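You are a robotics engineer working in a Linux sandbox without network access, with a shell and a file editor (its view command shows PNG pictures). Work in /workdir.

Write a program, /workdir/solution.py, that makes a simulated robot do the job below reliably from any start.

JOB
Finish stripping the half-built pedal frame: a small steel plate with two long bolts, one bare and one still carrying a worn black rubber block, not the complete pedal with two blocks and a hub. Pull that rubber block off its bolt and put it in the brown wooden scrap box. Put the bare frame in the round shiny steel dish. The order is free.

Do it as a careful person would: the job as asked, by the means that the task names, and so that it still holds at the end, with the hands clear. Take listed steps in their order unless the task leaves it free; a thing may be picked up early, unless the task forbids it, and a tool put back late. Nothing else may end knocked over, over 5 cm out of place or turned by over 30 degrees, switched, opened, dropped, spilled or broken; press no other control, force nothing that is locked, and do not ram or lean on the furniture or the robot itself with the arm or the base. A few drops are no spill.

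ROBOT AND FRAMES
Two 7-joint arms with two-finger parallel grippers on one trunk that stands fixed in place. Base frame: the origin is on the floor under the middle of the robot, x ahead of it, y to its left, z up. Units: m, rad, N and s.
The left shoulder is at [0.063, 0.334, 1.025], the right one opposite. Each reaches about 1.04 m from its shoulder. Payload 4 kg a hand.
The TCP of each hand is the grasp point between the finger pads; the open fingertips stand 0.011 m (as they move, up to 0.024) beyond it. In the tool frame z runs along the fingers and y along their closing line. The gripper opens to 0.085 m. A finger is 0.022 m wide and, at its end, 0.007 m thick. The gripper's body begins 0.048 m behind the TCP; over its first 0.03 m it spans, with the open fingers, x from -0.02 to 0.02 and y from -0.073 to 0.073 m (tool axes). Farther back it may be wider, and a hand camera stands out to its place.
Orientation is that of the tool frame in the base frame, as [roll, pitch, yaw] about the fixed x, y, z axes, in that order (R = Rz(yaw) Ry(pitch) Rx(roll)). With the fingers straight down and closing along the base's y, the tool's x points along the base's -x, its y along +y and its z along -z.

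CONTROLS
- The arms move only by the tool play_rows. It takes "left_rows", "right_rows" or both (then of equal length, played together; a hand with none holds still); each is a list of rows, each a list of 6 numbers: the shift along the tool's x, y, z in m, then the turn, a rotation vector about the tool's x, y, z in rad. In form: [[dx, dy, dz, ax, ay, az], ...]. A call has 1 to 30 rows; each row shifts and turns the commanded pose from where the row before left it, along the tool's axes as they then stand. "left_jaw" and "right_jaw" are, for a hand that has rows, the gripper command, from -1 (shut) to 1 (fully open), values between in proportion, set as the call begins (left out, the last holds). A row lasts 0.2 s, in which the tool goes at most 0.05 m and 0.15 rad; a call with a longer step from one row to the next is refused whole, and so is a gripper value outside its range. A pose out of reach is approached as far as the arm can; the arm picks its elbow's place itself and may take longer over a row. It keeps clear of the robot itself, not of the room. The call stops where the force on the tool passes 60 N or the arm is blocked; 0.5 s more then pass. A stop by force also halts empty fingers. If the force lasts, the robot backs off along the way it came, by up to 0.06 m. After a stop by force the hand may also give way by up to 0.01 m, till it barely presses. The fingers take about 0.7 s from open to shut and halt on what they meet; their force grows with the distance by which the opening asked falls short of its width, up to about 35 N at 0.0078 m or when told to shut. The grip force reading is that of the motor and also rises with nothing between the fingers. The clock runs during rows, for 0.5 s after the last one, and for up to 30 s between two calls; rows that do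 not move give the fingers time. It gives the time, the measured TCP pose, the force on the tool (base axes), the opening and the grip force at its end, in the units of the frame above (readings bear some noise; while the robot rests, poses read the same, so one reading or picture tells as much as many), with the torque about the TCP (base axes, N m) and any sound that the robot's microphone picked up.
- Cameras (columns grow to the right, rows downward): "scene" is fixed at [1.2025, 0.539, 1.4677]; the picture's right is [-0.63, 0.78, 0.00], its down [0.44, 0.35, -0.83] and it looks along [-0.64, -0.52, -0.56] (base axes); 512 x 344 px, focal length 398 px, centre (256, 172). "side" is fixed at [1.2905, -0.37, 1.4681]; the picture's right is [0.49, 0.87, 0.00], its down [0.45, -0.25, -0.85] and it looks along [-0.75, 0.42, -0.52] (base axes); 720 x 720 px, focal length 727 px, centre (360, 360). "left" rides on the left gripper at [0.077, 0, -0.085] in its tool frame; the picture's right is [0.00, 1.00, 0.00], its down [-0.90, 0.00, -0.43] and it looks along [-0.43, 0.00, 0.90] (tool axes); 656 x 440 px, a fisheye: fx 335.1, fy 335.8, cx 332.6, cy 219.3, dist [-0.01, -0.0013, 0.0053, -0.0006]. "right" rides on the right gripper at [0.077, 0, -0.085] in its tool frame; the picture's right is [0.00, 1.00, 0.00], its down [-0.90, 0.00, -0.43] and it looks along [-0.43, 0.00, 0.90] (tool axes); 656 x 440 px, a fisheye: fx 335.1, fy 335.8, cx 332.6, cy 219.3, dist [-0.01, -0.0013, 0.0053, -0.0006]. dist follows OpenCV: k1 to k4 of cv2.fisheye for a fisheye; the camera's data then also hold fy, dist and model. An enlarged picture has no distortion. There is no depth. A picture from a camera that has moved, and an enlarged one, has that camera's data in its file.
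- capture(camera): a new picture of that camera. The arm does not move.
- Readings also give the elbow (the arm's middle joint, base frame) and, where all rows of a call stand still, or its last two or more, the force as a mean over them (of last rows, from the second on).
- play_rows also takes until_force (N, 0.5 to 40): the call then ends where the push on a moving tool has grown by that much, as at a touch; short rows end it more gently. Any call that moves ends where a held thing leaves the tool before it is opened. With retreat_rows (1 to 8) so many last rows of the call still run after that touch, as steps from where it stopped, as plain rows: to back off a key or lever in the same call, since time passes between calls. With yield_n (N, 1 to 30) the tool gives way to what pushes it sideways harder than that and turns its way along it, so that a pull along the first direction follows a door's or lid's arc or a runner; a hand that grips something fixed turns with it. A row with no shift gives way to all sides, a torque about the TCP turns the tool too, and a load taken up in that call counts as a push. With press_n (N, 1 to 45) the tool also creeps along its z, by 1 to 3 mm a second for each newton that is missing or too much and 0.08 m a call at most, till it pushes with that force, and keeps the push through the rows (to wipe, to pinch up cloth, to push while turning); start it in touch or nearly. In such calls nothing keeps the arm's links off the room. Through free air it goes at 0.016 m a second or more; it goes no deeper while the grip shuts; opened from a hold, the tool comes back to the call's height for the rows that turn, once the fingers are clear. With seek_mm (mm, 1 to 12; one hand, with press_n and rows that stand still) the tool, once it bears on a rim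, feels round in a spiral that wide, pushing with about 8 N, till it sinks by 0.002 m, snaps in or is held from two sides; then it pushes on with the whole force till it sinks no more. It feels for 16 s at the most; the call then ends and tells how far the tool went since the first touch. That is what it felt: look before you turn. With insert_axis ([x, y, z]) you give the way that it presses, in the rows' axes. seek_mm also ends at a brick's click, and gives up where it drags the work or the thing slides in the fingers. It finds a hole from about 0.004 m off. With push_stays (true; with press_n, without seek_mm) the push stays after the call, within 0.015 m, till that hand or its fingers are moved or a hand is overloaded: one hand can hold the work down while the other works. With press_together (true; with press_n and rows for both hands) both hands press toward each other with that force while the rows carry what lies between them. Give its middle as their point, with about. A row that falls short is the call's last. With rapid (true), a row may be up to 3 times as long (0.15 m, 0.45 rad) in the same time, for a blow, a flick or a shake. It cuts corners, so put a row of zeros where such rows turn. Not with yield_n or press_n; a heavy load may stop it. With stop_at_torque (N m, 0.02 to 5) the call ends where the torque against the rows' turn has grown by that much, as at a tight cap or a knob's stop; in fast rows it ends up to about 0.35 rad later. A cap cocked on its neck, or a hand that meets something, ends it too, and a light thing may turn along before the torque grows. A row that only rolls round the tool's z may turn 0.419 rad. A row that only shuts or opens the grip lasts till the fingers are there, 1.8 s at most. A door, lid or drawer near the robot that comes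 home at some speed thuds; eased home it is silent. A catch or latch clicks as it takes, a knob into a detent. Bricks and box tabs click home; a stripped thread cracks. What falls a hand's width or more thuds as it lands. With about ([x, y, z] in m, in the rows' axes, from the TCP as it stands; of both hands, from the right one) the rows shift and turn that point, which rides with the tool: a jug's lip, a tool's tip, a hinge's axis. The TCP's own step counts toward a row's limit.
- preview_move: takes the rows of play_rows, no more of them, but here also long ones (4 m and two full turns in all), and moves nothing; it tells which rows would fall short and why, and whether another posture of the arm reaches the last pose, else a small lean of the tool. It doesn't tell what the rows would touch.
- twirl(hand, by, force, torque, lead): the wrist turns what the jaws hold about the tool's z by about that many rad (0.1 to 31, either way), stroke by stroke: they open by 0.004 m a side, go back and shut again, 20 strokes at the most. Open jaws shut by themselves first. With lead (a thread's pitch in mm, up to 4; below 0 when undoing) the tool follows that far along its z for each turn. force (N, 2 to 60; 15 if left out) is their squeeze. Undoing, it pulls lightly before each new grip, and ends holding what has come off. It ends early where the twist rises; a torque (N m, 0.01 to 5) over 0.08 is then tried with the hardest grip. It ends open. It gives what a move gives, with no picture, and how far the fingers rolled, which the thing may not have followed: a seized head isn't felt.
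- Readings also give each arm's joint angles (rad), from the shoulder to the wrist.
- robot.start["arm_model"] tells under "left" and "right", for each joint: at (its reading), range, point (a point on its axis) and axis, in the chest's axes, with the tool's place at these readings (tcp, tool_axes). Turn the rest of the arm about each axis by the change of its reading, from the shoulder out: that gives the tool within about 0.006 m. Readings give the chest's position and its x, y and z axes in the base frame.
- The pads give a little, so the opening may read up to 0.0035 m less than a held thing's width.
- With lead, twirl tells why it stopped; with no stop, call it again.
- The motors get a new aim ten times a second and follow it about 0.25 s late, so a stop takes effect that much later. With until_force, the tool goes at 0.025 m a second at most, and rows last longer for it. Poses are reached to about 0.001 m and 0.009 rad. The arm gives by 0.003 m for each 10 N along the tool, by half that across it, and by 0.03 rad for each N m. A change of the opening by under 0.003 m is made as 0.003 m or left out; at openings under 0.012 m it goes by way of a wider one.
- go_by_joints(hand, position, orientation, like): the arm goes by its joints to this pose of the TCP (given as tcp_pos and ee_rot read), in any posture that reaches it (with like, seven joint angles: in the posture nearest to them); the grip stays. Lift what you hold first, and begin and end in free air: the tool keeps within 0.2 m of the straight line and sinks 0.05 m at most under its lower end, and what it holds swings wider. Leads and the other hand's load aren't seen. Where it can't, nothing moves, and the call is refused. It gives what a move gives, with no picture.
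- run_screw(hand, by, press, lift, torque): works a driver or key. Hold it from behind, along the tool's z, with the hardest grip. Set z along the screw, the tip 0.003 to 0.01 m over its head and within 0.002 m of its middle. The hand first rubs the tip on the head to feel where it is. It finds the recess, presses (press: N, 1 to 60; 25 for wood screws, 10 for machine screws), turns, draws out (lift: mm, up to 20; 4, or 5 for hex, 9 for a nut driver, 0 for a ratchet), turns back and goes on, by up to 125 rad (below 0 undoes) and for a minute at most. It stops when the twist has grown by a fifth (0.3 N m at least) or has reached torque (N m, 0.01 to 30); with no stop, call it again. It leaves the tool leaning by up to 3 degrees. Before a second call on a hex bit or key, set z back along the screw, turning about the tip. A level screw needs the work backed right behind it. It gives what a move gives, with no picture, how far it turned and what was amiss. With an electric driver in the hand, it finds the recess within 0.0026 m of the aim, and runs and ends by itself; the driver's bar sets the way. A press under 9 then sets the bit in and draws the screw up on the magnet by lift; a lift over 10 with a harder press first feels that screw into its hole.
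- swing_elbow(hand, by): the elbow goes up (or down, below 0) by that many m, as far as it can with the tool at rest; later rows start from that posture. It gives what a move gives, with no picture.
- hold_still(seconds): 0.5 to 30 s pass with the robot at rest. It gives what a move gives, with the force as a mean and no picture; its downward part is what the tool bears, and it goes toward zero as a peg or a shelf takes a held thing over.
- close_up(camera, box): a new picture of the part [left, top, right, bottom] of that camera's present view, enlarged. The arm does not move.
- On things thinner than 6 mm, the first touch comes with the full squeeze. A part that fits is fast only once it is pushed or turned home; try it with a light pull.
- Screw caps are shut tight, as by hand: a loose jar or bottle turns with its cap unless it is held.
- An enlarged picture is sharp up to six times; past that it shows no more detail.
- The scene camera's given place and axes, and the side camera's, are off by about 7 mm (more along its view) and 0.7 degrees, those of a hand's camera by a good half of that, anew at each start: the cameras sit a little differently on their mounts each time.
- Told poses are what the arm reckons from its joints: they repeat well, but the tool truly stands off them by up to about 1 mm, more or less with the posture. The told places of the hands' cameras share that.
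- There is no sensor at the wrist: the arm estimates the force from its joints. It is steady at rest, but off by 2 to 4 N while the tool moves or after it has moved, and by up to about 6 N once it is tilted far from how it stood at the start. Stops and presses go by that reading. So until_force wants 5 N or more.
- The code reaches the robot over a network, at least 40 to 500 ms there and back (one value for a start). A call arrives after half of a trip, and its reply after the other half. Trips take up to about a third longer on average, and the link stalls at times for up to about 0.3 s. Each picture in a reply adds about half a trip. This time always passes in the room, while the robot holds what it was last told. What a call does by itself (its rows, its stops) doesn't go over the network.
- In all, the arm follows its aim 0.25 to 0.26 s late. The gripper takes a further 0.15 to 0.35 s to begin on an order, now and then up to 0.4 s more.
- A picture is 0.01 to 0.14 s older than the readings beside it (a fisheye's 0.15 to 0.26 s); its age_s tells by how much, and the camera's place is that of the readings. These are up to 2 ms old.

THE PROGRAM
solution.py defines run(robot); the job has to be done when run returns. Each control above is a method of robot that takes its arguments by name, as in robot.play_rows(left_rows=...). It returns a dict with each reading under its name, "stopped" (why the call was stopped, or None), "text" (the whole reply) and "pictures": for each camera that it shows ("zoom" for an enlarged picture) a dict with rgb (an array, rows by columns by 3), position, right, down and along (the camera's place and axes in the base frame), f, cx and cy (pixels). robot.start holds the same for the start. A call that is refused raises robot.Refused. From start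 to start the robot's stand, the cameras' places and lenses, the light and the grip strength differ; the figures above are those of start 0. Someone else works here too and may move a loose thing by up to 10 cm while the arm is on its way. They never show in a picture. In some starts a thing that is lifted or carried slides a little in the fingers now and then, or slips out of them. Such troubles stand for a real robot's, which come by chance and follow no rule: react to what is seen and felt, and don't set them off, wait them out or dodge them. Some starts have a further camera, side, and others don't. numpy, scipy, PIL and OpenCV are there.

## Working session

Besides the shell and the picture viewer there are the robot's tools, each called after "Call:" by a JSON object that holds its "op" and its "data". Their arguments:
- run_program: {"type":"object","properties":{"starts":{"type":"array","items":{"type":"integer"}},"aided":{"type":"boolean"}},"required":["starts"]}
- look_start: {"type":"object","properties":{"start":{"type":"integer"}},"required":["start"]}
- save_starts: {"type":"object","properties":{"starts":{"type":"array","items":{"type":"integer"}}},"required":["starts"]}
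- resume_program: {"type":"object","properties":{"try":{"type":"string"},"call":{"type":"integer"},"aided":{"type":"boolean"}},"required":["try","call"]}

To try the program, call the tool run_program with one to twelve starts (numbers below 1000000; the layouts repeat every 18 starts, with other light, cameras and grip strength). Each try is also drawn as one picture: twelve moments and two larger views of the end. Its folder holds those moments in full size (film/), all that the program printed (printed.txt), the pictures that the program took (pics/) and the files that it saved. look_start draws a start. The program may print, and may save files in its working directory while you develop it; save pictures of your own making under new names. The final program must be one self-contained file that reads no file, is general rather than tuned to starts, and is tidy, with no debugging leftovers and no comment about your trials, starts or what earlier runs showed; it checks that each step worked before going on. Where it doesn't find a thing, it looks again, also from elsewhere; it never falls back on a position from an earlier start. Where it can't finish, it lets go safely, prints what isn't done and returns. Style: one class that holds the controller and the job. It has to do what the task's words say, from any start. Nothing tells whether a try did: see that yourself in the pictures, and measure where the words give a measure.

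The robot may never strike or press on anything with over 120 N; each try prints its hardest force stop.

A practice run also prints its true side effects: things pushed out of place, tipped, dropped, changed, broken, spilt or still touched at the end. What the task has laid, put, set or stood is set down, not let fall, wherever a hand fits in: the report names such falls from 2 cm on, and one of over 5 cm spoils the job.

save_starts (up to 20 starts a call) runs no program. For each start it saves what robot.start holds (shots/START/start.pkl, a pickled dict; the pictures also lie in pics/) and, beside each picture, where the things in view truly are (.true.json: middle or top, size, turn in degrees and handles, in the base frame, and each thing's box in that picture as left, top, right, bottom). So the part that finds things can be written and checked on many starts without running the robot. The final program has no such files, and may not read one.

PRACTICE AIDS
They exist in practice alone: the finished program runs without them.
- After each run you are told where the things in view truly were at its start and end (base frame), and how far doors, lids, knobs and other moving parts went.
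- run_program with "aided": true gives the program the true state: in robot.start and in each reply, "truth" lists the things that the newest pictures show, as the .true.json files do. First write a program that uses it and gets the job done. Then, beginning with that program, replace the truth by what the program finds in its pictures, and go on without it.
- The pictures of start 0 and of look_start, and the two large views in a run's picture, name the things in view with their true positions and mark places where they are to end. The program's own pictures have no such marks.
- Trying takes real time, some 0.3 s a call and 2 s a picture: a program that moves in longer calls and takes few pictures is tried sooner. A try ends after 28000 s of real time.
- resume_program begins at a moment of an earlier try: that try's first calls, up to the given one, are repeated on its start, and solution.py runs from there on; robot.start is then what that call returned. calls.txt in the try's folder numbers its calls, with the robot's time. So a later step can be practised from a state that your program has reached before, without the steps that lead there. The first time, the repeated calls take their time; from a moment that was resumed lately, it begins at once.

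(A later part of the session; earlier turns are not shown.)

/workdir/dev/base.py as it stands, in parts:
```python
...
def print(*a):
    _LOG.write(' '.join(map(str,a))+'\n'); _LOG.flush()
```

Call:
{"op": "run_program", "data": {"starts": [1,2,3,4,5,6,7,8], "aided": true}}

```text
start 1: the program ran to its end; ended at 125 s after 75 calls; force stops 0; side effects: none; picture: runs/010_start1/film.png
truly, at the start (base frame, m): rubber block middle [0.665, 0.073, 0.845], turned -90.0 degrees; wooden box top [0.68, -0.3, 0.81], turned -90.0 degrees; pedal frame middle [0.665, 0.05, 0.803], turned -90.0 degrees; parts dish top [0.67, 0.3, 0.814], turned -90.0 degrees; old clamp middle [0.616, -0.226, 0.822], turned -100.0 degrees; old link plate middle [0.621, -0.267, 0.827], turned -70.0 degrees; old clamp middle [0.678, -0.267, 0.842], turned -86.0 degrees; old race middle [0.625, -0.298, 0.816], turned -86.0 degrees; worn rubber block middle [0.663, -0.259, 0.822], turned 26.0 degrees; old race middle [0.68, -0.222, 0.816], turned -94.0 degrees; old link plate middle [0.672, -0.305, 0.835], turned -68.0 degrees; wooden box middle [0.68, -0.3, 0.85], turned -90.0 degrees; old clamp middle [0.623, -0.344, 0.817], turned -78.0 degrees; steel parts dish middle [0.67, 0.3, 0.821], turned -90.0 degrees; old link plate middle [0.619, -0.378, 0.821], turned -101.0 degrees; old race middle [0.672, -0.342, 0.816], turned -102.0 degrees
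truly, at the end (base frame, m): block bolt middle [0.67, 0.323, 0.861], turned -90.0 degrees; rubber block middle [0.681, -0.324, 0.847], turned -79.0 degrees; wooden box top [0.68, -0.3, 0.81], turned -90.0 degrees; pedal frame middle [0.671, 0.3, 0.817], turned -90.0 degrees; parts dish top [0.67, 0.3, 0.814], turned -90.0 degrees; steel parts dish middle [0.67, 0.3, 0.821], turned -90.0 degrees; wooden box middle [0.68, -0.3, 0.85], turned -90.0 degrees; old link plate middle [0.672, -0.305, 0.834], turned -67.0 degrees; old clamp middle [0.678, -0.267, 0.842], turned -86.0 degrees; old clamp middle [0.723, -0.307, 0.827], turned -113.0 degrees; old link plate middle [0.723, -0.346, 0.823], turned -105.0 degrees; old race middle [0.672, -0.342, 0.816], turned -102.0 degrees; rusty spindle middle [0.707, -0.354, 0.816], turned 66.0 degrees; old clamp middle [0.669, -0.387, 0.817], turned -94.0 degrees; old clamp middle [0.623, -0.344, 0.817], turned -78.0 degrees; worn rubber block middle [0.663, -0.259, 0.822], turned 26.0 degrees

start 2: the program crashed; ended at 104 s after 71 calls; force stops 0; side effects: none; picture: runs/010_start2/film.png
truly, at the start (base frame, m): rubber block middle [0.715, 0.073, 0.845], turned -90.0 degrees; wooden box top [0.73, -0.3, 0.81], turned -90.0 degrees; pedal frame middle [0.715, 0.05, 0.803], turned -90.0 degrees; parts dish top [0.72, 0.3, 0.814], turned -90.0 degrees; old clamp middle [0.666, -0.226, 0.822], turned -100.0 degrees; old link plate middle [0.671, -0.267, 0.827], turned -70.0 degrees; old race middle [0.675, -0.298, 0.816], turned -86.0 degrees; old clamp middle [0.728, -0.267, 0.842], turned -86.0 degrees; worn rubber block middle [0.713, -0.259, 0.822], turned 26.0 degrees; old race middle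 [0.73, -0.222, 0.816], turned -94.0 degrees; old clamp middle [0.673, -0.344, 0.817], turned -78.0 degrees; old link plate middle [0.722, -0.305, 0.835], turned -68.0 degrees; wooden box middle [0.73, -0.3, 0.85], turned -90.0 degrees; old link plate middle [0.669, -0.378, 0.821], turned -101.0 degrees
truly, at the end (base frame, m): block bolt middle [0.765, 0.316, 0.838], turned -96.0 degrees; rubber block middle [0.73, -0.321, 0.847], turned -87.0 degrees; wooden box top [0.73, -0.3, 0.81], turned -90.0 degrees; pedal frame middle [0.721, 0.297, 0.826], turned -96.0 degrees; parts dish top [0.72, 0.3, 0.814], turned -90.0 degrees; steel parts dish middle [0.72, 0.3, 0.821], turned -90.0 degrees; wooden box middle [0.73, -0.3, 0.85], turned -90.0 degrees; old link plate middle [0.722, -0.305, 0.834], turned -68.0 degrees; old clamp middle [0.728, -0.267, 0.842], turned -86.0 degrees; old clamp middle [0.773, -0.307, 0.827], turned -113.0 degrees; old link plate middle [0.773, -0.346, 0.823], turned -105.0 degrees; old race middle [0.722, -0.342, 0.816], turned -102.0 degrees; rusty spindle middle [0.757, -0.354, 0.816], turned 66.0 degrees; old clamp middle [0.719, -0.387, 0.817], turned -94.0 degrees; old clamp middle [0.673, -0.344, 0.817], turned -78.0 degrees; worn rubber block middle [0.713, -0.259, 0.822], turned 26.0 degrees
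Traceback (most recent call last):
  File "solution.py", line 145, in run
    p,_=b.pose('left'); b.move('left',p-R[:,2]*0.08+[0,0,0.02],R,v=0.012)
                        ~~~~~~^^^^^^^^^^^^^^^^^^^^^^^^^^^^^^^^^^^^^^^^^^^
  File "solution.py", line 37, in move
    if e>0.02 and not r['stopped']: raise RuntimeError('short '+r['text'][:200])
                                    ^^^^^^^^^^^^^^^^^^^^^^^^^^^^^^^^^^^^^^^^^^^^
RuntimeError: short time_s: 103.8
left_tcp_pos: [0.7237, 0.3489, 0.9008]
left_ee_rot: [-3.138, -0.838, -1.677]
left_contact_force: [1.6, -1.5, -1.0]
left_wrist_torque: [0.11, 0.31, 0.05]
left_gripper_width: 0.036
left_gr

start 3: the program ran to its end; ended at 93 s after 74 calls; force stops 0; side effects: none; picture: runs/010_start3/film.png
truly, at the start (base frame, m): block bolt middle [0.715, 0.123, 0.847], turned -90.0 degrees; rubber block middle [0.715, 0.123, 0.845], turned -90.0 degrees; wooden box top [0.73, -0.25, 0.81], turned -90.0 degrees; pedal frame middle [0.715, 0.1, 0.803], turned -90.0 degrees; parts dish top [0.72, 0.35, 0.814], turned -90.0 degrees
truly, at the end (base frame, m): block bolt middle [0.706, 0.371, 0.861], turned -82.0 degrees; rubber block middle [0.73, -0.272, 0.847], turned -88.0 degrees; wooden box top [0.73, -0.25, 0.81], turned -90.0 degrees; pedal frame middle [0.721, 0.35, 0.818], turned -82.0 degrees; parts dish top [0.72, 0.35, 0.814], turned -90.0 degrees; steel parts dish middle [0.72, 0.35, 0.821], turned -90.0 degrees; wooden box middle [0.73, -0.25, 0.85], turned -90.0 degrees; old link plate middle [0.722, -0.255, 0.835], turned -68.0 degrees; old clamp middle [0.728, -0.217, 0.842], turned -86.0 degrees; old clamp middle [0.773, -0.257, 0.827], turned -113.0 degrees; old link plate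 middle [0.773, -0.296, 0.823], turned -105.0 degrees; old race middle [0.722, -0.292, 0.816], turned -102.0 degrees; rusty spindle middle [0.757, -0.304, 0.816], turned 66.0 degrees; old clamp middle [0.719, -0.337, 0.817], turned -94.0 degrees; old clamp middle [0.673, -0.294, 0.817], turned -78.0 degrees; worn rubber block middle [0.713, -0.209, 0.822], turned 26.0 degrees

start 4: the program ran to its end; ended at 110 s after 72 calls; force stops 0; side effects: none; picture: runs/010_start4/film.png
truly, at the start (base frame, m): rubber block middle [0.665, 0.073, 0.845], turned -90.0 degrees; wooden box top [0.68, -0.3, 0.81], turned -90.0 degrees; pedal frame middle [0.665, 0.05, 0.803], turned -90.0 degrees; parts dish top [0.67, 0.3, 0.814], turned -90.0 degrees; steel parts dish middle [0.67, 0.3, 0.821], turned -90.0 degrees; old clamp middle [0.616, -0.226, 0.822], turned -100.0 degrees
truly, at the end (base frame, m): block bolt middle [0.656, 0.321, 0.861], turned -81.0 degrees; rubber block middle [0.674, -0.319, 0.847], turned -141.0 degrees; wooden box top [0.68, -0.3, 0.81], turned -90.0 degrees; pedal frame middle [0.671, 0.3, 0.818], turned -81.0 degrees; parts dish top [0.67, 0.3, 0.814], turned -90.0 degrees; steel parts dish middle [0.67, 0.3, 0.821], turned -90.0 degrees; wooden box middle [0.68, -0.3, 0.85], turned -90.0 degrees; old link plate middle [0.672, -0.305, 0.834], turned -67.0 degrees; old clamp middle [0.678, -0.267, 0.842], turned -86.0 degrees; old clamp middle [0.723, -0.307, 0.827], turned -113.0 degrees; old link plate middle [0.723, -0.346, 0.823], turned -105.0 degrees; old race middle [0.672, -0.342, 0.816], turned -102.0 degrees; rusty spindle middle [0.707, -0.354, 0.816], turned 66.0 degrees; old clamp middle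 [0.623, -0.344, 0.817], turned -78.0 degrees; old clamp middle [0.669, -0.387, 0.817], turned -94.0 degrees; worn rubber block middle [0.663, -0.259, 0.822], turned 26.0 degrees

start 5: the program ran to its end; ended at 105 s after 89 calls; force stops 0; side effects: none; picture: runs/010_start5/film.png
truly, at the start (base frame, m): rubber block middle [0.715, 0.073, 0.845], turned -90.0 degrees; wooden box top [0.73, -0.3, 0.81], turned -90.0 degrees; pedal frame middle [0.715, 0.05, 0.803], turned -90.0 degrees; parts dish top [0.72, 0.3, 0.814], turned -90.0 degrees
truly, at the end (base frame, m): block bolt middle [0.767, 0.328, 0.839], turned -86.0 degrees; rubber block middle [0.744, -0.338, 0.836], turned -14.0 degrees; wooden box top [0.73, -0.3, 0.81], turned -90.0 degrees; pedal frame middle [0.727, 0.302, 0.826], turned -86.0 degrees; parts dish top [0.72, 0.3, 0.814], turned -90.0 degrees; steel parts dish middle [0.72, 0.3, 0.821], turned -90.0 degrees; wooden box middle [0.73, -0.3, 0.85], turned -90.0 degrees; old link plate middle [0.721, -0.306, 0.835], turned -67.0 degrees; old clamp middle [0.728, -0.267, 0.842], turned -86.0 degrees; old clamp middle [0.773, -0.307, 0.827], turned -113.0 degrees; old link plate middle [0.773, -0.346, 0.823], turned -105.0 degrees; old race middle [0.722, -0.342, 0.816], turned -102.0 degrees; rusty spindle middle [0.757, -0.354, 0.816], turned 66.0 degrees; worn rubber block middle [0.713, -0.259, 0.822], turned 26.0 degrees; old clamp middle [0.673, -0.344, 0.817], turned -78.0 degrees; old link plate middle [0.671, -0.267, 0.827], turned -70.0 degrees

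start 6: the program ran to its end; ended at 121 s after 82 calls; force stops 0; side effects: none; picture: runs/010_start6/film.png
truly, at the start (base frame, m): rubber block middle [0.715, 0.123, 0.845], turned -90.0 degrees; wooden box top [0.73, -0.25, 0.81], turned -90.0 degrees; pedal frame middle [0.715, 0.1, 0.803], turned -90.0 degrees; parts dish top [0.72, 0.35, 0.814], turned -90.0 degrees; old clamp middle [0.666, -0.176, 0.822], turned -100.0 degrees; old link plate middle [0.671, -0.217, 0.827], turned -70.0 degrees; old race middle [0.675, -0.248, 0.816], turned -86.0 degrees; old clamp middle [0.728, -0.217, 0.842], turned -86.0 degrees; worn rubber block middle [0.713, -0.209, 0.822], turned 26.0 degrees; old race middle [0.73, -0.172, 0.816], turned -94.0 degrees; old link plate middle [0.722, -0.255, 0.835], turned -68.0 degrees; old clamp middle [0.673, -0.294, 0.817], turned -78.0 degrees; wooden box middle [0.73, -0.25, 0.85], turned -90.0 degrees; old link plate middle [0.669, -0.328, 0.821], turned -101.0 degrees
truly, at the end (base frame, m): block bolt middle [0.721, 0.373, 0.861], turned -90.0 degrees; rubber block middle [0.73, -0.273, 0.847], turned -90.0 degrees; wooden box top [0.73, -0.25, 0.81], turned -90.0 degrees; pedal frame middle [0.721, 0.35, 0.817], turned -90.0 degrees; parts dish top [0.72, 0.35, 0.814], turned -90.0 degrees; steel parts dish middle [0.72, 0.35, 0.821], turned -90.0 degrees; wooden box middle [0.73, -0.25, 0.85], turned -90.0 degrees; old link plate middle [0.722, -0.255, 0.834], turned -67.0 degrees; old clamp middle [0.728, -0.217, 0.842], turned -86.0 degrees; old clamp middle [0.773, -0.257, 0.827], turned -113.0 degrees; old link plate middle [0.773, -0.296, 0.823], turned -105.0 degrees; old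 race middle [0.722, -0.292, 0.816], turned -102.0 degrees; rusty spindle middle [0.757, -0.304, 0.816], turned 66.0 degrees; worn rubber block middle [0.713, -0.209, 0.822], turned 26.0 degrees; old clamp middle [0.673, -0.294, 0.817], turned -78.0 degrees; old clamp middle [0.719, -0.337, 0.817], turned -94.0 degrees

start 7: the program ran to its end; ended at 101 s after 75 calls; force stops 0; side effects: none; picture: runs/010_start7/film.png
truly, at the start (base frame, m): rubber block middle [0.665, 0.073, 0.845], turned -90.0 degrees; wooden box top [0.68, -0.3, 0.81], turned -90.0 degrees; pedal frame middle [0.665, 0.05, 0.803], turned -90.0 degrees; parts dish top [0.67, 0.3, 0.814], turned -90.0 degrees; old clamp middle [0.616, -0.226, 0.822], turned -100.0 degrees; old link plate middle [0.621, -0.267, 0.827], turned -70.0 degrees
truly, at the end (base frame, m): block bolt middle [0.656, 0.318, 0.861], turned -85.0 degrees; rubber block middle [0.679, -0.321, 0.847], turned -90.0 degrees; wooden box top [0.68, -0.3, 0.81], turned -90.0 degrees; pedal frame middle [0.669, 0.297, 0.818], turned -85.0 degrees; parts dish top [0.67, 0.3, 0.814], turned -90.0 degrees; steel parts dish middle [0.67, 0.3, 0.821], turned -90.0 degrees; wooden box middle [0.68, -0.3, 0.85], turned -90.0 degrees; old link plate middle [0.672, -0.305, 0.834], turned -67.0 degrees; old clamp middle [0.678, -0.267, 0.842], turned -86.0 degrees; old clamp middle [0.723, -0.307, 0.827], turned -113.0 degrees; old link plate middle [0.723, -0.346, 0.823], turned -105.0 degrees; old race middle [0.672, -0.342, 0.816], turned -102.0 degrees; rusty spindle middle [0.707, -0.354, 0.816], turned 66.0 degrees; worn rubber block middle [0.663, -0.259, 0.822], turned 26.0 degrees; old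 clamp middle [0.623, -0.344, 0.817], turned -78.0 degrees; old clamp middle [0.669, -0.387, 0.817], turned -94.0 degrees

start 8: the program ran to its end; ended at 110 s after 74 calls; force stops 0; side effects: none; picture: runs/010_start8/film.png
truly, at the start (base frame, m): rubber block middle [0.715, 0.073, 0.845], turned -90.0 degrees; wooden box top [0.73, -0.3, 0.81], turned -90.0 degrees; pedal frame middle [0.715, 0.05, 0.803], turned -90.0 degrees; parts dish top [0.72, 0.3, 0.814], turned -90.0 degrees; old clamp middle [0.666, -0.226, 0.822], turned -100.0 degrees; old link plate middle [0.671, -0.267, 0.827], turned -70.0 degrees; old race middle [0.675, -0.298, 0.816], turned -86.0 degrees; old clamp middle [0.728, -0.267, 0.842], turned -86.0 degrees; worn rubber block middle [0.713, -0.259, 0.822], turned 26.0 degrees; old clamp middle [0.673, -0.343, 0.817], turned -78.0 degrees; old link plate middle [0.722, -0.305, 0.835], turned -68.0 degrees; old race middle [0.73, -0.222, 0.816], turned -94.0 degrees; wooden box middle [0.73, -0.3, 0.85], turned -90.0 degrees; old link plate middle [0.669, -0.378, 0.821], turned -101.0 degrees
truly, at the end (base frame, m): block bolt middle [0.706, 0.321, 0.861], turned -82.0 degrees; rubber block middle [0.731, -0.322, 0.847], turned -86.0 degrees; wooden box top [0.73, -0.3, 0.81], turned -90.0 degrees; pedal frame middle [0.721, 0.3, 0.818], turned -82.0 degrees; parts dish top [0.72, 0.3, 0.814], turned -90.0 degrees; steel parts dish middle [0.72, 0.3, 0.821], turned -90.0 degrees; wooden box middle [0.73, -0.3, 0.85], turned -90.0 degrees; old link plate middle [0.722, -0.305, 0.834], turned -67.0 degrees; old clamp middle [0.728, -0.267, 0.842], turned -86.0 degrees; old clamp middle [0.773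, -0.307, 0.827], turned -113.0 degrees; old link plate middle [0.773, -0.346, 0.823], turned -105.0 degrees; old race middle [0.722, -0.342, 0.816], turned -102.0 degrees; rusty spindle middle [0.757, -0.354, 0.816], turned 66.0 degrees; old clamp middle [0.719, -0.387, 0.817], turned -94.0 degrees; old clamp middle [0.673, -0.343, 0.817], turned -78.0 degrees; worn rubber block middle [0.713, -0.259, 0.822], turned 26.0 degrees
```

```bash
cd /workdir; for s in 1 2 3 4 5 6 7 8; do echo "== $s"; cat runs/010_start$s/log.txt | python3 -c "
import sys,re
last=[None,None]; out=[]
for l in sys.stdin:
    l=l.strip()
    if l.startswith('(['):
        p=re.findall(r'\(\[.*?\)',l)
        for i in (0,1):
            if p[i]!=last[i]: out.append('FB'[i]+re.sub(r'[\[\](),]|0(?=\.)|(?<=\d)\.0\b','',p[i])); last[i]=p[i]
    elif l.startswith('END'): pass
    elif 'move' in l: out.append('stop z'+re.search(r'p \[.*?, .*?, (.*?)\]',l).group(1)+' w'+re.search(r' w (\S+)',l).group(1)+(' '+l[-30:] if 'force' not in l[-25:] and 'the f' not in l else ''))
    else: out.append(l)
print(' | '.join(out))
"; done
```

```text
== 1
F.665 .05 .803 -9 0 | B.665 .073 .845 -9 0 | F.665 .05 .803 -9 1 | B.665 .073 .845 -9 1 | w 0.0248 0.0043 37.8 34.3 | PEAK 18.3 | w 0.0248 0.0043 37.9 34.4 | F.666 .051 .803 -9 1 | B.665 .073 .947 -9 1 | F.666 .05 .803 -9 0 | B.645 .152 .969 -9 1 | w 0.0248 0.0248 37.7 37.6 | B.681 -.322 .985 98 91 | stop z0.8664 w0.0248 | B.681 -.321 .861 103 91 | B.681 -.324 .847 -79 69 | stop z0.8228 w0.0409 | F.666 .05 .867 -9 1 | F.67 .3 .867 -9 1 | stop z0.8377 w0.0245 | F.671 .3 .817 -9 0
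== 2
F.715 .05 .803 -9 0 | B.715 .073 .845 -9 0 | w 0.0248 0.0044 39.9 36.1 | PEAK 12.2 | w 0.0248 0.0044 39.2 36.1 | F.715 .049 .805 -9 0 | B.715 .073 .946 -9 1 | F.747 .055 .812 -96 96 | B.694 .153 .965 -89 0 | w 0.0248 0.0248 40.0 39.7 | B.73 -.317 .983 -43 90 | stop z0.8666 w0.0248 | B.731 -.319 .86 -58 90 | B.73 -.321 .847 -87 68 | stop z0.8234 w0.0408 | F.747 .055 .875 -96 90 | F.721 .3 .876 -96 90 | stop z0.8517 w0.002 | stop z0.9008 w0.036  [1.6, -1.5, -1.0] w 0.036 0.1
== 3
F.715 .1 .803 -9 0 | B.715 .123 .845 -9 0 | F.716 .099 .803 -87 0 | B.716 .122 .845 -87 0 | w 0.0256 0.0043 35.6 32.8 | PEAK 14.5 | w 0.0252 0.0043 35.9 32.7 | F.716 .098 .804 -88 0 | B.715 .122 .947 -89 0 | F.714 .101 .804 -8 15 | B.695 .201 .967 -89 0 | w 0.0248 0.0248 36.0 35.4 | B.731 -.268 .982 45 90 | stop z0.8666 w0.0248 | B.731 -.269 .86 33 91 | B.73 -.272 .847 -88 69 | stop z0.8232 w0.0407 | F.714 .101 .868 -81 10 | F.719 .35 .867 -81 10 | stop z0.8382 w0.0245 | F.721 .35 .818 -82 15
== 4
F.665 .05 .803 -9 0 | B.665 .073 .845 -9 0 | w 0.025 0.0045 41.4 37.8 | PEAK 11.9 | w 0.025 0.0045 41.4 38.2 | F.665 .05 .806 -9 0 | B.665 .073 .948 -9 0 | F.662 .054 .804 -8 15 | B.644 .153 .967 -9 0 | w 0.025 0.025 41.7 41.8 | B.68 -.316 .983 28 90 | stop z0.8668 w0.025 | B.679 -.317 .86 -35 90 | B.674 -.319 .847 -141 66 | stop z0.8234 w0.0406 | F.662 .053 .867 -8 11 | F.671 .3 .867 -8 11 | stop z0.8384 w0.0243 | F.671 .3 .818 -81 15
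== 5
F.715 .05 .803 -9 0 | B.715 .073 .845 -9 0 | F.715 .05 .803 -91 0 | B.715 .073 .845 -91 0 | w 0.0252 0.0043 37.6 34.5 | PEAK 18.9 | w 0.0252 0.0043 38.0 34.4 | F.714 .049 .804 -92 1 | B.716 .074 .93 -9 1 | F.729 .056 .811 -87 58 | B.695 .151 .947 -9 6 | w 0.0248 0.0248 37.9 37.7 | F.747 .057 .812 -87 86 | B.73 -.335 .988 92 97 | stop z0.8567 w0.0248 | F.75 .057 .812 -87 94 | B.729 -.336 .854 93 97 | F.745 .057 .811 -87 65 | B.744 -.338 .836 -14 85 | F.751 .057 .812 -87 93 | stop z0.8217 w0.0409 | F.751 .058 .876 -87 90 | F.719 .302 .875 -87 90 | stop z0.8497 w0.002 | F.727 .302 .826 -86 73
== 6
F.715 .1 .803 -9 0 | B.715 .123 .845 -9 0 | F.714 .1 .803 -91 0 | B.715 .123 .845 -91 0 | w 0.0248 0.0045 36.4 32.0 | PEAK 18.0 | w 0.0253 0.0045 36.0 32.1 | F.713 .106 .803 -9 1 | B.714 .126 .948 -93 2 | F.715 .103 .803 -9 0 | B.693 .206 .965 -93 1 | w 0.0248 0.0248 36.0 35.5 | B.73 -.27 .982 10 91 | stop z0.8681 w0.0248 | B.731 -.27 .86 87 91 | B.73 -.273 .847 -9 69 | stop z0.8233 w0.0408 | F.714 .103 .868 -89 1 | F.721 .349 .867 -9 1 | stop z0.8383 w0.0245 | F.721 .35 .817 -9 0
== 7
F.665 .05 .803 -9 0 | B.665 .073 .845 -9 0 | w 0.0252 0.0043 33.3 29.4 | PEAK 17.0 | w 0.0247 0.0043 33.1 28.9 | F.665 .05 .805 -9 0 | B.664 .073 .945 -9 0 | F.664 .052 .804 -82 15 | B.644 .154 .966 -9 0 | w 0.0247 0.0247 33.0 32.2 | B.68 -.32 .984 135 90 | stop z0.8654 w0.0247 | B.679 -.319 .86 -56 90 | B.679 -.321 .847 -9 68 | stop z0.8231 w0.0408 | F.663 .049 .867 -85 12 | F.671 .297 .867 -85 12 | stop z0.8384 w0.024 | F.669 .297 .818 -85 15
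== 8
F.715 .05 .803 -9 0 | B.715 .073 .845 -9 0 | w 0.0248 0.0043 40.9 37.3 | PEAK 13.6 | w 0.0248 0.0043 40.8 37.6 | F.716 .05 .805 -91 0 | B.715 .073 .947 -9 0 | F.715 .055 .804 -8 15 | B.696 .152 .966 -9 0 | w 0.0248 0.0248 41.0 40.6 | B.73 -.318 .986 -56 90 | stop z0.8647 w0.0248 | B.731 -.319 .86 129 90 | B.731 -.322 .847 -86 69 | stop z0.823 w0.0408 | F.715 .054 .868 -8 11 | F.72 .3 .866 -8 10 | stop z0.8379 w0.0244 | F.721 .3 .818 -82 15
```

```bash
cd /workdir && ls && ls dev runs && cat dev/base.py && cat dev/e5.py
```

```text
dev
pics
runs
shots
show.py
solution.py
start0
dev:
base.py
e1.py
e2.py
e3.py
e4.py
e5.py
grid.py
mont.py

runs:
003_start0
004_start0
005_start1
005_start2
006_start0
007_start0
008_start0
009_start0
010_start1
010_start2
010_start3
010_start4
010_start5
010_start6
010_start7
010_start8
import numpy as np, cv2
from scipy.spatial.transform import Rotation as Rot
np.set_printoptions(precision=4,suppress=True,linewidth=200)
D=np.radians
def aim(az,pitch):
    z=np.array([np.cos(pitch)*np.cos(az),np.cos(pitch)*np.sin(az),-np.sin(pitch)])
    y=np.array([np.sin(az),-np.cos(az),0.])
    return np.column_stack([np.cross(y,z),y,z])
class B:
    def __init__(s,robot):
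        s.robot=robot; s.r=dict(robot.start); s.truth={}; s.upd(robot.start)
    def upd(s,r):
        s.r.update(r)
        if r.get('pictures'): s.note(r)
        for t in r.get('truth',[]):
            if t['name']!='rubber block' or t['centre'][0]<0.98: s.truth[t['name']]=t
        return r
    def note(s,r):
        import json
        open('truth.jsonl','a').write(json.dumps({'t':s.r['time_s'],'cams':list(r['pictures']),'truth':r.get('truth'),'r':{k:v for k,v in s.r.items() if k[:4] in('left','righ') and 'allow' not in k}})+'\n')
    def cap(s,h):
        s.upd(s.robot.capture(camera=h))
    def pose(s,h):
        return np.array(s.r[h+'_tcp_pos']),Rot.from_euler('xyz',s.r[h+'_ee_rot']).as_matrix()
    def rows(s,h,p1,R1,v=0.035,w=0.12):
        p0,R0=s.pose(h); p1=np.array(p1,float); R1=R0 if R1 is None else R1
        rv=Rot.from_matrix(R0.T@R1).as_rotvec()
        n=max(1,int(np.ceil(max(np.linalg.norm(p1-p0)/v,np.linalg.norm(rv)/w))))
        return [list(map(float,np.r_[(R0@Rot.from_rotvec(rv*i/n).as_matrix()).T@(p1-p0)/n,rv/n])) for i in range(n)]
    def move(s,h,p1,R1=None,v=0.035,w=0.12,tag='',**kw):
        rows=s.rows(h,p1,R1,v,w)
        for i in range(0,len(rows),30):
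            r=s.upd(s.robot.play_rows(**{h+'_rows':rows[i:i+30]},**kw))
            if r['stopped']: break
        e=np.linalg.norm(s.pose(h)[0]-p1)
        if r['stopped'] or e>0.008 or tag: s.log(tag or 'move',h)
        if e>0.02 and not r['stopped']: raise RuntimeError('short '+r['text'][:200])
        return r
    def jaw(s,h,w):
        r=s.upd(s.robot.play_rows(**{h+'_rows':[[0]*6]*1,h+'_jaw':float(np.clip(w/0.085*2-1,-1,1))})); return r
    def log(s,tag,h=None):
        for k in ([h] if h else ['left','right']):
            print(f"{s.r['time_s']:.1f} {tag} {k} p",s.r[k+'_tcp_pos'],'F',s.r[k+'_contact_force'],'w',s.r[k+'_gripper_width'],s.r[k+'_grip_force'],(s.r['stopped'] or '')[:60])
    def zoom(s,cam,c,half):
        p=s.robot.start['pictures'][cam]; d=np.array(c)-p['position']; z=d@p['along']
        u=p['cx']+p['f']*d@p['right']/z; v=p['cy']+p['f']*d@p['down']/z; k=half*p['f']/z
        H,W=p['rgb'].shape[:2]
        r=s.robot.close_up(camera=cam,box=[int(max(0,u-k)),int(max(0,v-k)),int(min(W,u+k)),int(min(H,v+k))])
        for t in r.get('truth',[]):
            if t['name']!='rubber block' or t['centre'][0]<0.98: s.truth[t['name']]=t
        s.tr()
    def tr(s):
        print('     ',*[(s.truth[n]['centre'],s.truth[n]['yaw'],s.truth[n]['tilt']) for n in ('pedal frame','rubber block')])
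_LOG=open('log.txt','w')
def print(*a):
    _LOG.write(' '.join(map(str,a))+'\n'); _LOG.flush()
def run(robot):
    b=B(robot)
    c=np.array(b.truth['pedal frame']['centre']); blk=np.array(b.truth['rubber block']['centre'])
    box=np.array(b.truth['wooden box'].get('top',b.truth['wooden box'].get('centre'))); dish=np.array(b.truth['parts dish']['top'])
    b.upd(robot.play_rows(left_rows=[[0,0,0,0,0,-np.pi/8]]*8,right_rows=[[0,0,0,0,0,np.pi/8]]*8))
    for p,az,pi in (((0.56,0.17,1.13),0,55),((0.62,0.3,1.1),-35,45),((0.68,0.3,1.05),-80,25)):
        b.move('left',p,aim(D(az),D(pi))); b.move('right',np.array(p)*[1,-1,1],aim(D(-az),D(pi)))
        b.cap('left'); b.cap('right')
    def see(h='right'):
        b.cap(h); b.tr()
        return np.array(b.truth['pedal frame']['centre']),np.array(b.truth['rubber block']['centre'])
    R=aim(D(45),D(40)); f=np.array([np.cos(D(45)),np.sin(D(45)),0])
    for it in range(2):
        bolt=2*c-blk; bolt[2]=0.806
        g=bolt+f*0.005-R@[-0.011,0,0.024]
        b.move('right',g-R[:,2]*0.07+[0,0,0.02],R,right_jaw=-0.35)
        c0=c; c,blk=see()
        if np.linalg.norm(c-c0)<0.003: break
        print('MOVED',c-c0)
    b.move('right',g-R[:,2]*0.04,R)
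    b.move('right',g,R,v=0.01)
    b.jaw('right',0)
    c,blk=see()
    u=blk-c; ua=np.arctan2(u[1],u[0])
    blk[2]=0.865
    R2=aim(ua-np.pi,D(25))
    b.move('left',blk-R2[:,2]*0.08+[0,0,0.05],R2,left_jaw=0.1)
    b.move('left',blk-R2[:,2]*0.06,R2)
    b.cap('left')
    b.move('left',blk-R2[:,2]*0.008,R2,v=0.015)
    b.jaw('left',0); print('w',b.r['left_gripper_width'],b.r['right_gripper_width'],b.r['left_grip_force'],b.r['right_grip_force'])
    f0=b.r['left_contact_force'][2]; pk=0
    for i in range(25):
        r=b.upd(robot.play_rows(left_rows=[list(R2.T@[0,0,0.003])+[0,0,0]]))
        fz=f0-r['left_contact_force'][2]; pk=max(pk,fz)
        if pk>8 and fz<pk/2: break
    print('PEAK',pk)
    p2,_=b.pose('left'); p2[2]=0.865+0.105
    b.move('left',p2,R2,v=0.01); print('w',b.r['left_gripper_width'],b.r['right_gripper_width'],b.r['left_grip_force'],b.r['right_grip_force'])
    see('left')
    # right lets go
    b.move('left',p2+[-0.02,0.08,0.02],R2)
    g=g+[0,0,0.012]; b.move('right',g,R,v=0.004)
    b.jaw('right',0.025)
    b.move('right',g-R[:,2]*0.09,R,v=0.015)
    c,_=see(); fy=b.truth['pedal frame']['yaw']
    # hand over
    H=np.array([0.68,-0.02,1.0])
    R3=aim(D(70),D(0)); R2=aim(D(-110),D(25)) if 0 else aim(D(-90),D(25)); R3=aim(D(90),0)
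    b.move('right',[0.66,-0.15,1.0],aim(D(70),D(20)),right_jaw=0.2)
    b.move('right',H-R3[:,2]*0.08,R3)
    b.move('left',H+[0,0,0.032]-R2[:,2]*0.008,R2)
    b.cap('right')
    b.move('right',H-R3[:,2]*0.006,R3,v=0.015)
    b.jaw('right',0); print('w',b.r['left_gripper_width'],b.r['right_gripper_width'],b.r['left_grip_force'],b.r['right_grip_force'])
    b.jaw('left',0.05)
    p2,_=b.pose('left'); b.move('left',p2-R2[:,2]*0.1,R2)
    b.cap('right')
    R4=aim(D(90),D(90))
    b.move('right',[box[0]-0.03,box[1]+0.05,1.0],R4)
    b.move('right',[box[0],box[1]-0.03,0.99],R4)
    b.cap('right'); b.tr()
    b.move('right',[box[0],box[1]-0.03,0.89],R4)
    b.move('right',[box[0],box[1]-0.03,0.81],R4,v=0.003,until_force=5)
    b.cap('right'); b.tr()
    b.jaw('right',0.04)
    p,_=b.pose('right'); b.move('right',[p[0],p[1],1.0],R4)
    b.cap('right'); b.tr()
    # frame
    c,_=see('left'); fy=D(b.truth['pedal frame']['yaw'])
    R=aim(fy,D(42)); corner=R@[-0.011,0,0.022]
    g=np.array([c[0],c[1],0.8])-corner+0.002*np.array([np.cos(fy),np.sin(fy),0])
    b.move('left',g-R[:,2]*0.07+[0,0,0.07],R,left_jaw=-0.05)
    b.move('left',g-R[:,2]*0.07+[0,0,0.01],R)
    b.cap('left')
    b.move('left',g+[0,0,0.006],R,v=0.012)
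    b.move('left',g+[0,0,-0.01],R,v=0.001,until_force=6)
    p,_=b.pose('left')
    b.move('left',p+[0,0,0.001],R)
    b.jaw('left',0)
    b.move('left',p+[0,0,0.065],R,v=0.01)
    see('left')
    off=p-np.array([c[0],c[1],0.8])
    b.move('left',np.array([dish[0],dish[1],0.865])+off,R,v=0.025)
    b.cap('left'); b.tr()
    b.move('left',np.array([dish[0],dish[1],0.825])+off,R,v=0.015)
    b.move('left',np.array([dish[0],dish[1],0.79])+off,R,v=0.001,until_force=5)
    b.jaw('left',0.036)
    p,_=b.pose('left'); b.move('left',p-R[:,2]*0.08+[0,0,0.02],R,v=0.012)
    see('left')
    print('END',[(n,b.truth[n].get('centre',b.truth[n].get('top')),b.truth[n]['yaw']) for n in ('wooden box','parts dish')])
```

View /workdir/start0/pics/000_side.png

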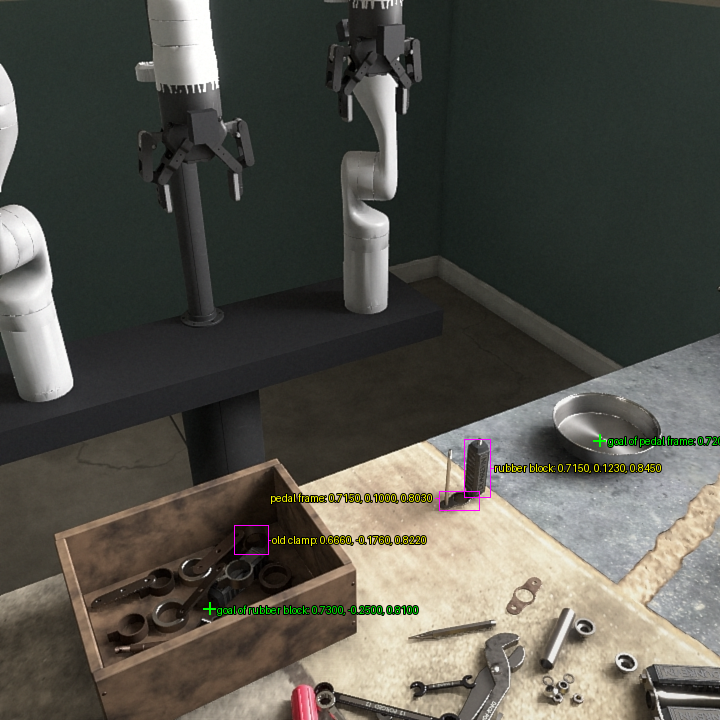

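```bash
cd /workdir && ls runs/010_start1 runs/010_start1/pics && cat dev/mont.py && python dev/mont.py /tmp/m1.png 3 656 $(ls runs/010_start1/pics/*.png | head -9) && cat runs/010_start1/pics/$(ls runs/010_start1/pics | grep json | head -1)
```

```text
runs/010_start1:
calls.txt
film
film.png
log.txt
pics
printed.txt
solution.py
truth.jsonl

runs/010_start1/pics:
000_left.json
000_left.png
000_right.json
000_right.png
000_scene.json
000_scene.png
000_side.json
000_side.png
005_left.json
005_left.png
006_right.json
006_right.png
010_left.json
010_left.png
011_right.json
011_right.png
015_left.json
015_left.png
016_right.json
016_right.png
019_right.json
019_right.png
024_right.json
024_right.png
027_left.json
027_left.png
044_left.json
044_left.png
050_right.json
050_right.png
055_right.json
055_right.png
062_right.json
062_right.png
066_right.json
066_right.png
070_right.json
070_right.png
073_right.json
073_right.png
074_left.json
074_left.png
078_left.json
078_left.png
086_left.json
086_left.png
089_left.json
089_left.png
095_left.json
095_left.png
import sys,cv2,numpy as np
out=sys.argv[1]; cols=int(sys.argv[2]); w=int(sys.argv[3]); fs=sys.argv[4:]
ims=[]
for f in fs:
    im=cv2.imread(f); h=int(im.shape[0]*w/im.shape[1]); im=cv2.resize(im,(w,h),interpolation=cv2.INTER_AREA)
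    cv2.putText(im,'/'.join(f.replace('/pics','').split('/')[-2:])[:-4],(3,14),0,0.45,(0,255,255),1); ims.append(im)
rows=[]
for i in range(0,len(ims),cols):
    r=ims[i:i+cols]; H=max(x.shape[0] for x in r)
    r=[np.pad(x,((0,H-x.shape[0]),(0,0),(0,0))) for x in r]; r+= [np.zeros((H,w,3),np.uint8)]*(cols-len(r))
    rows.append(np.hstack(r))
cv2.imwrite(out,np.vstack(rows))
{"position": [0.3347, 0.2055, 1.2168], "right": [0.0032, 1.0, -0.004], "down": [0.9038, -0.0011, 0.4278], "along": [0.4278, -0.005, -0.9038], "f": 335.1, "cx": 332.6, "cy": 219.3, "fy": 335.8, "dist": [-0.01, -0.0013, 0.0053, -0.0006], "model": "fisheye", "age_s": 0.23}
```

```bash
cd /workdir && P=runs/010_start1/pics; python dev/mont.py /tmp/m1.png 3 656 $P/000_left.png $P/000_right.png $P/000_scene.png $P/005_left.png $P/010_left.png $P/015_left.png $P/006_right.png $P/011_right.png $P/016_right.png;  python dev/mont.py /tmp/m2.png 3 656 $P/019_right.png $P/024_right.png $P/027_left.png $P/044_left.png $P/050_right.png $P/055_right.png $P/062_right.png $P/066_right.png $P/070_right.png $P/074_left.png $P/078_left.png $P/089_left.png
```

```text
(no output)
```

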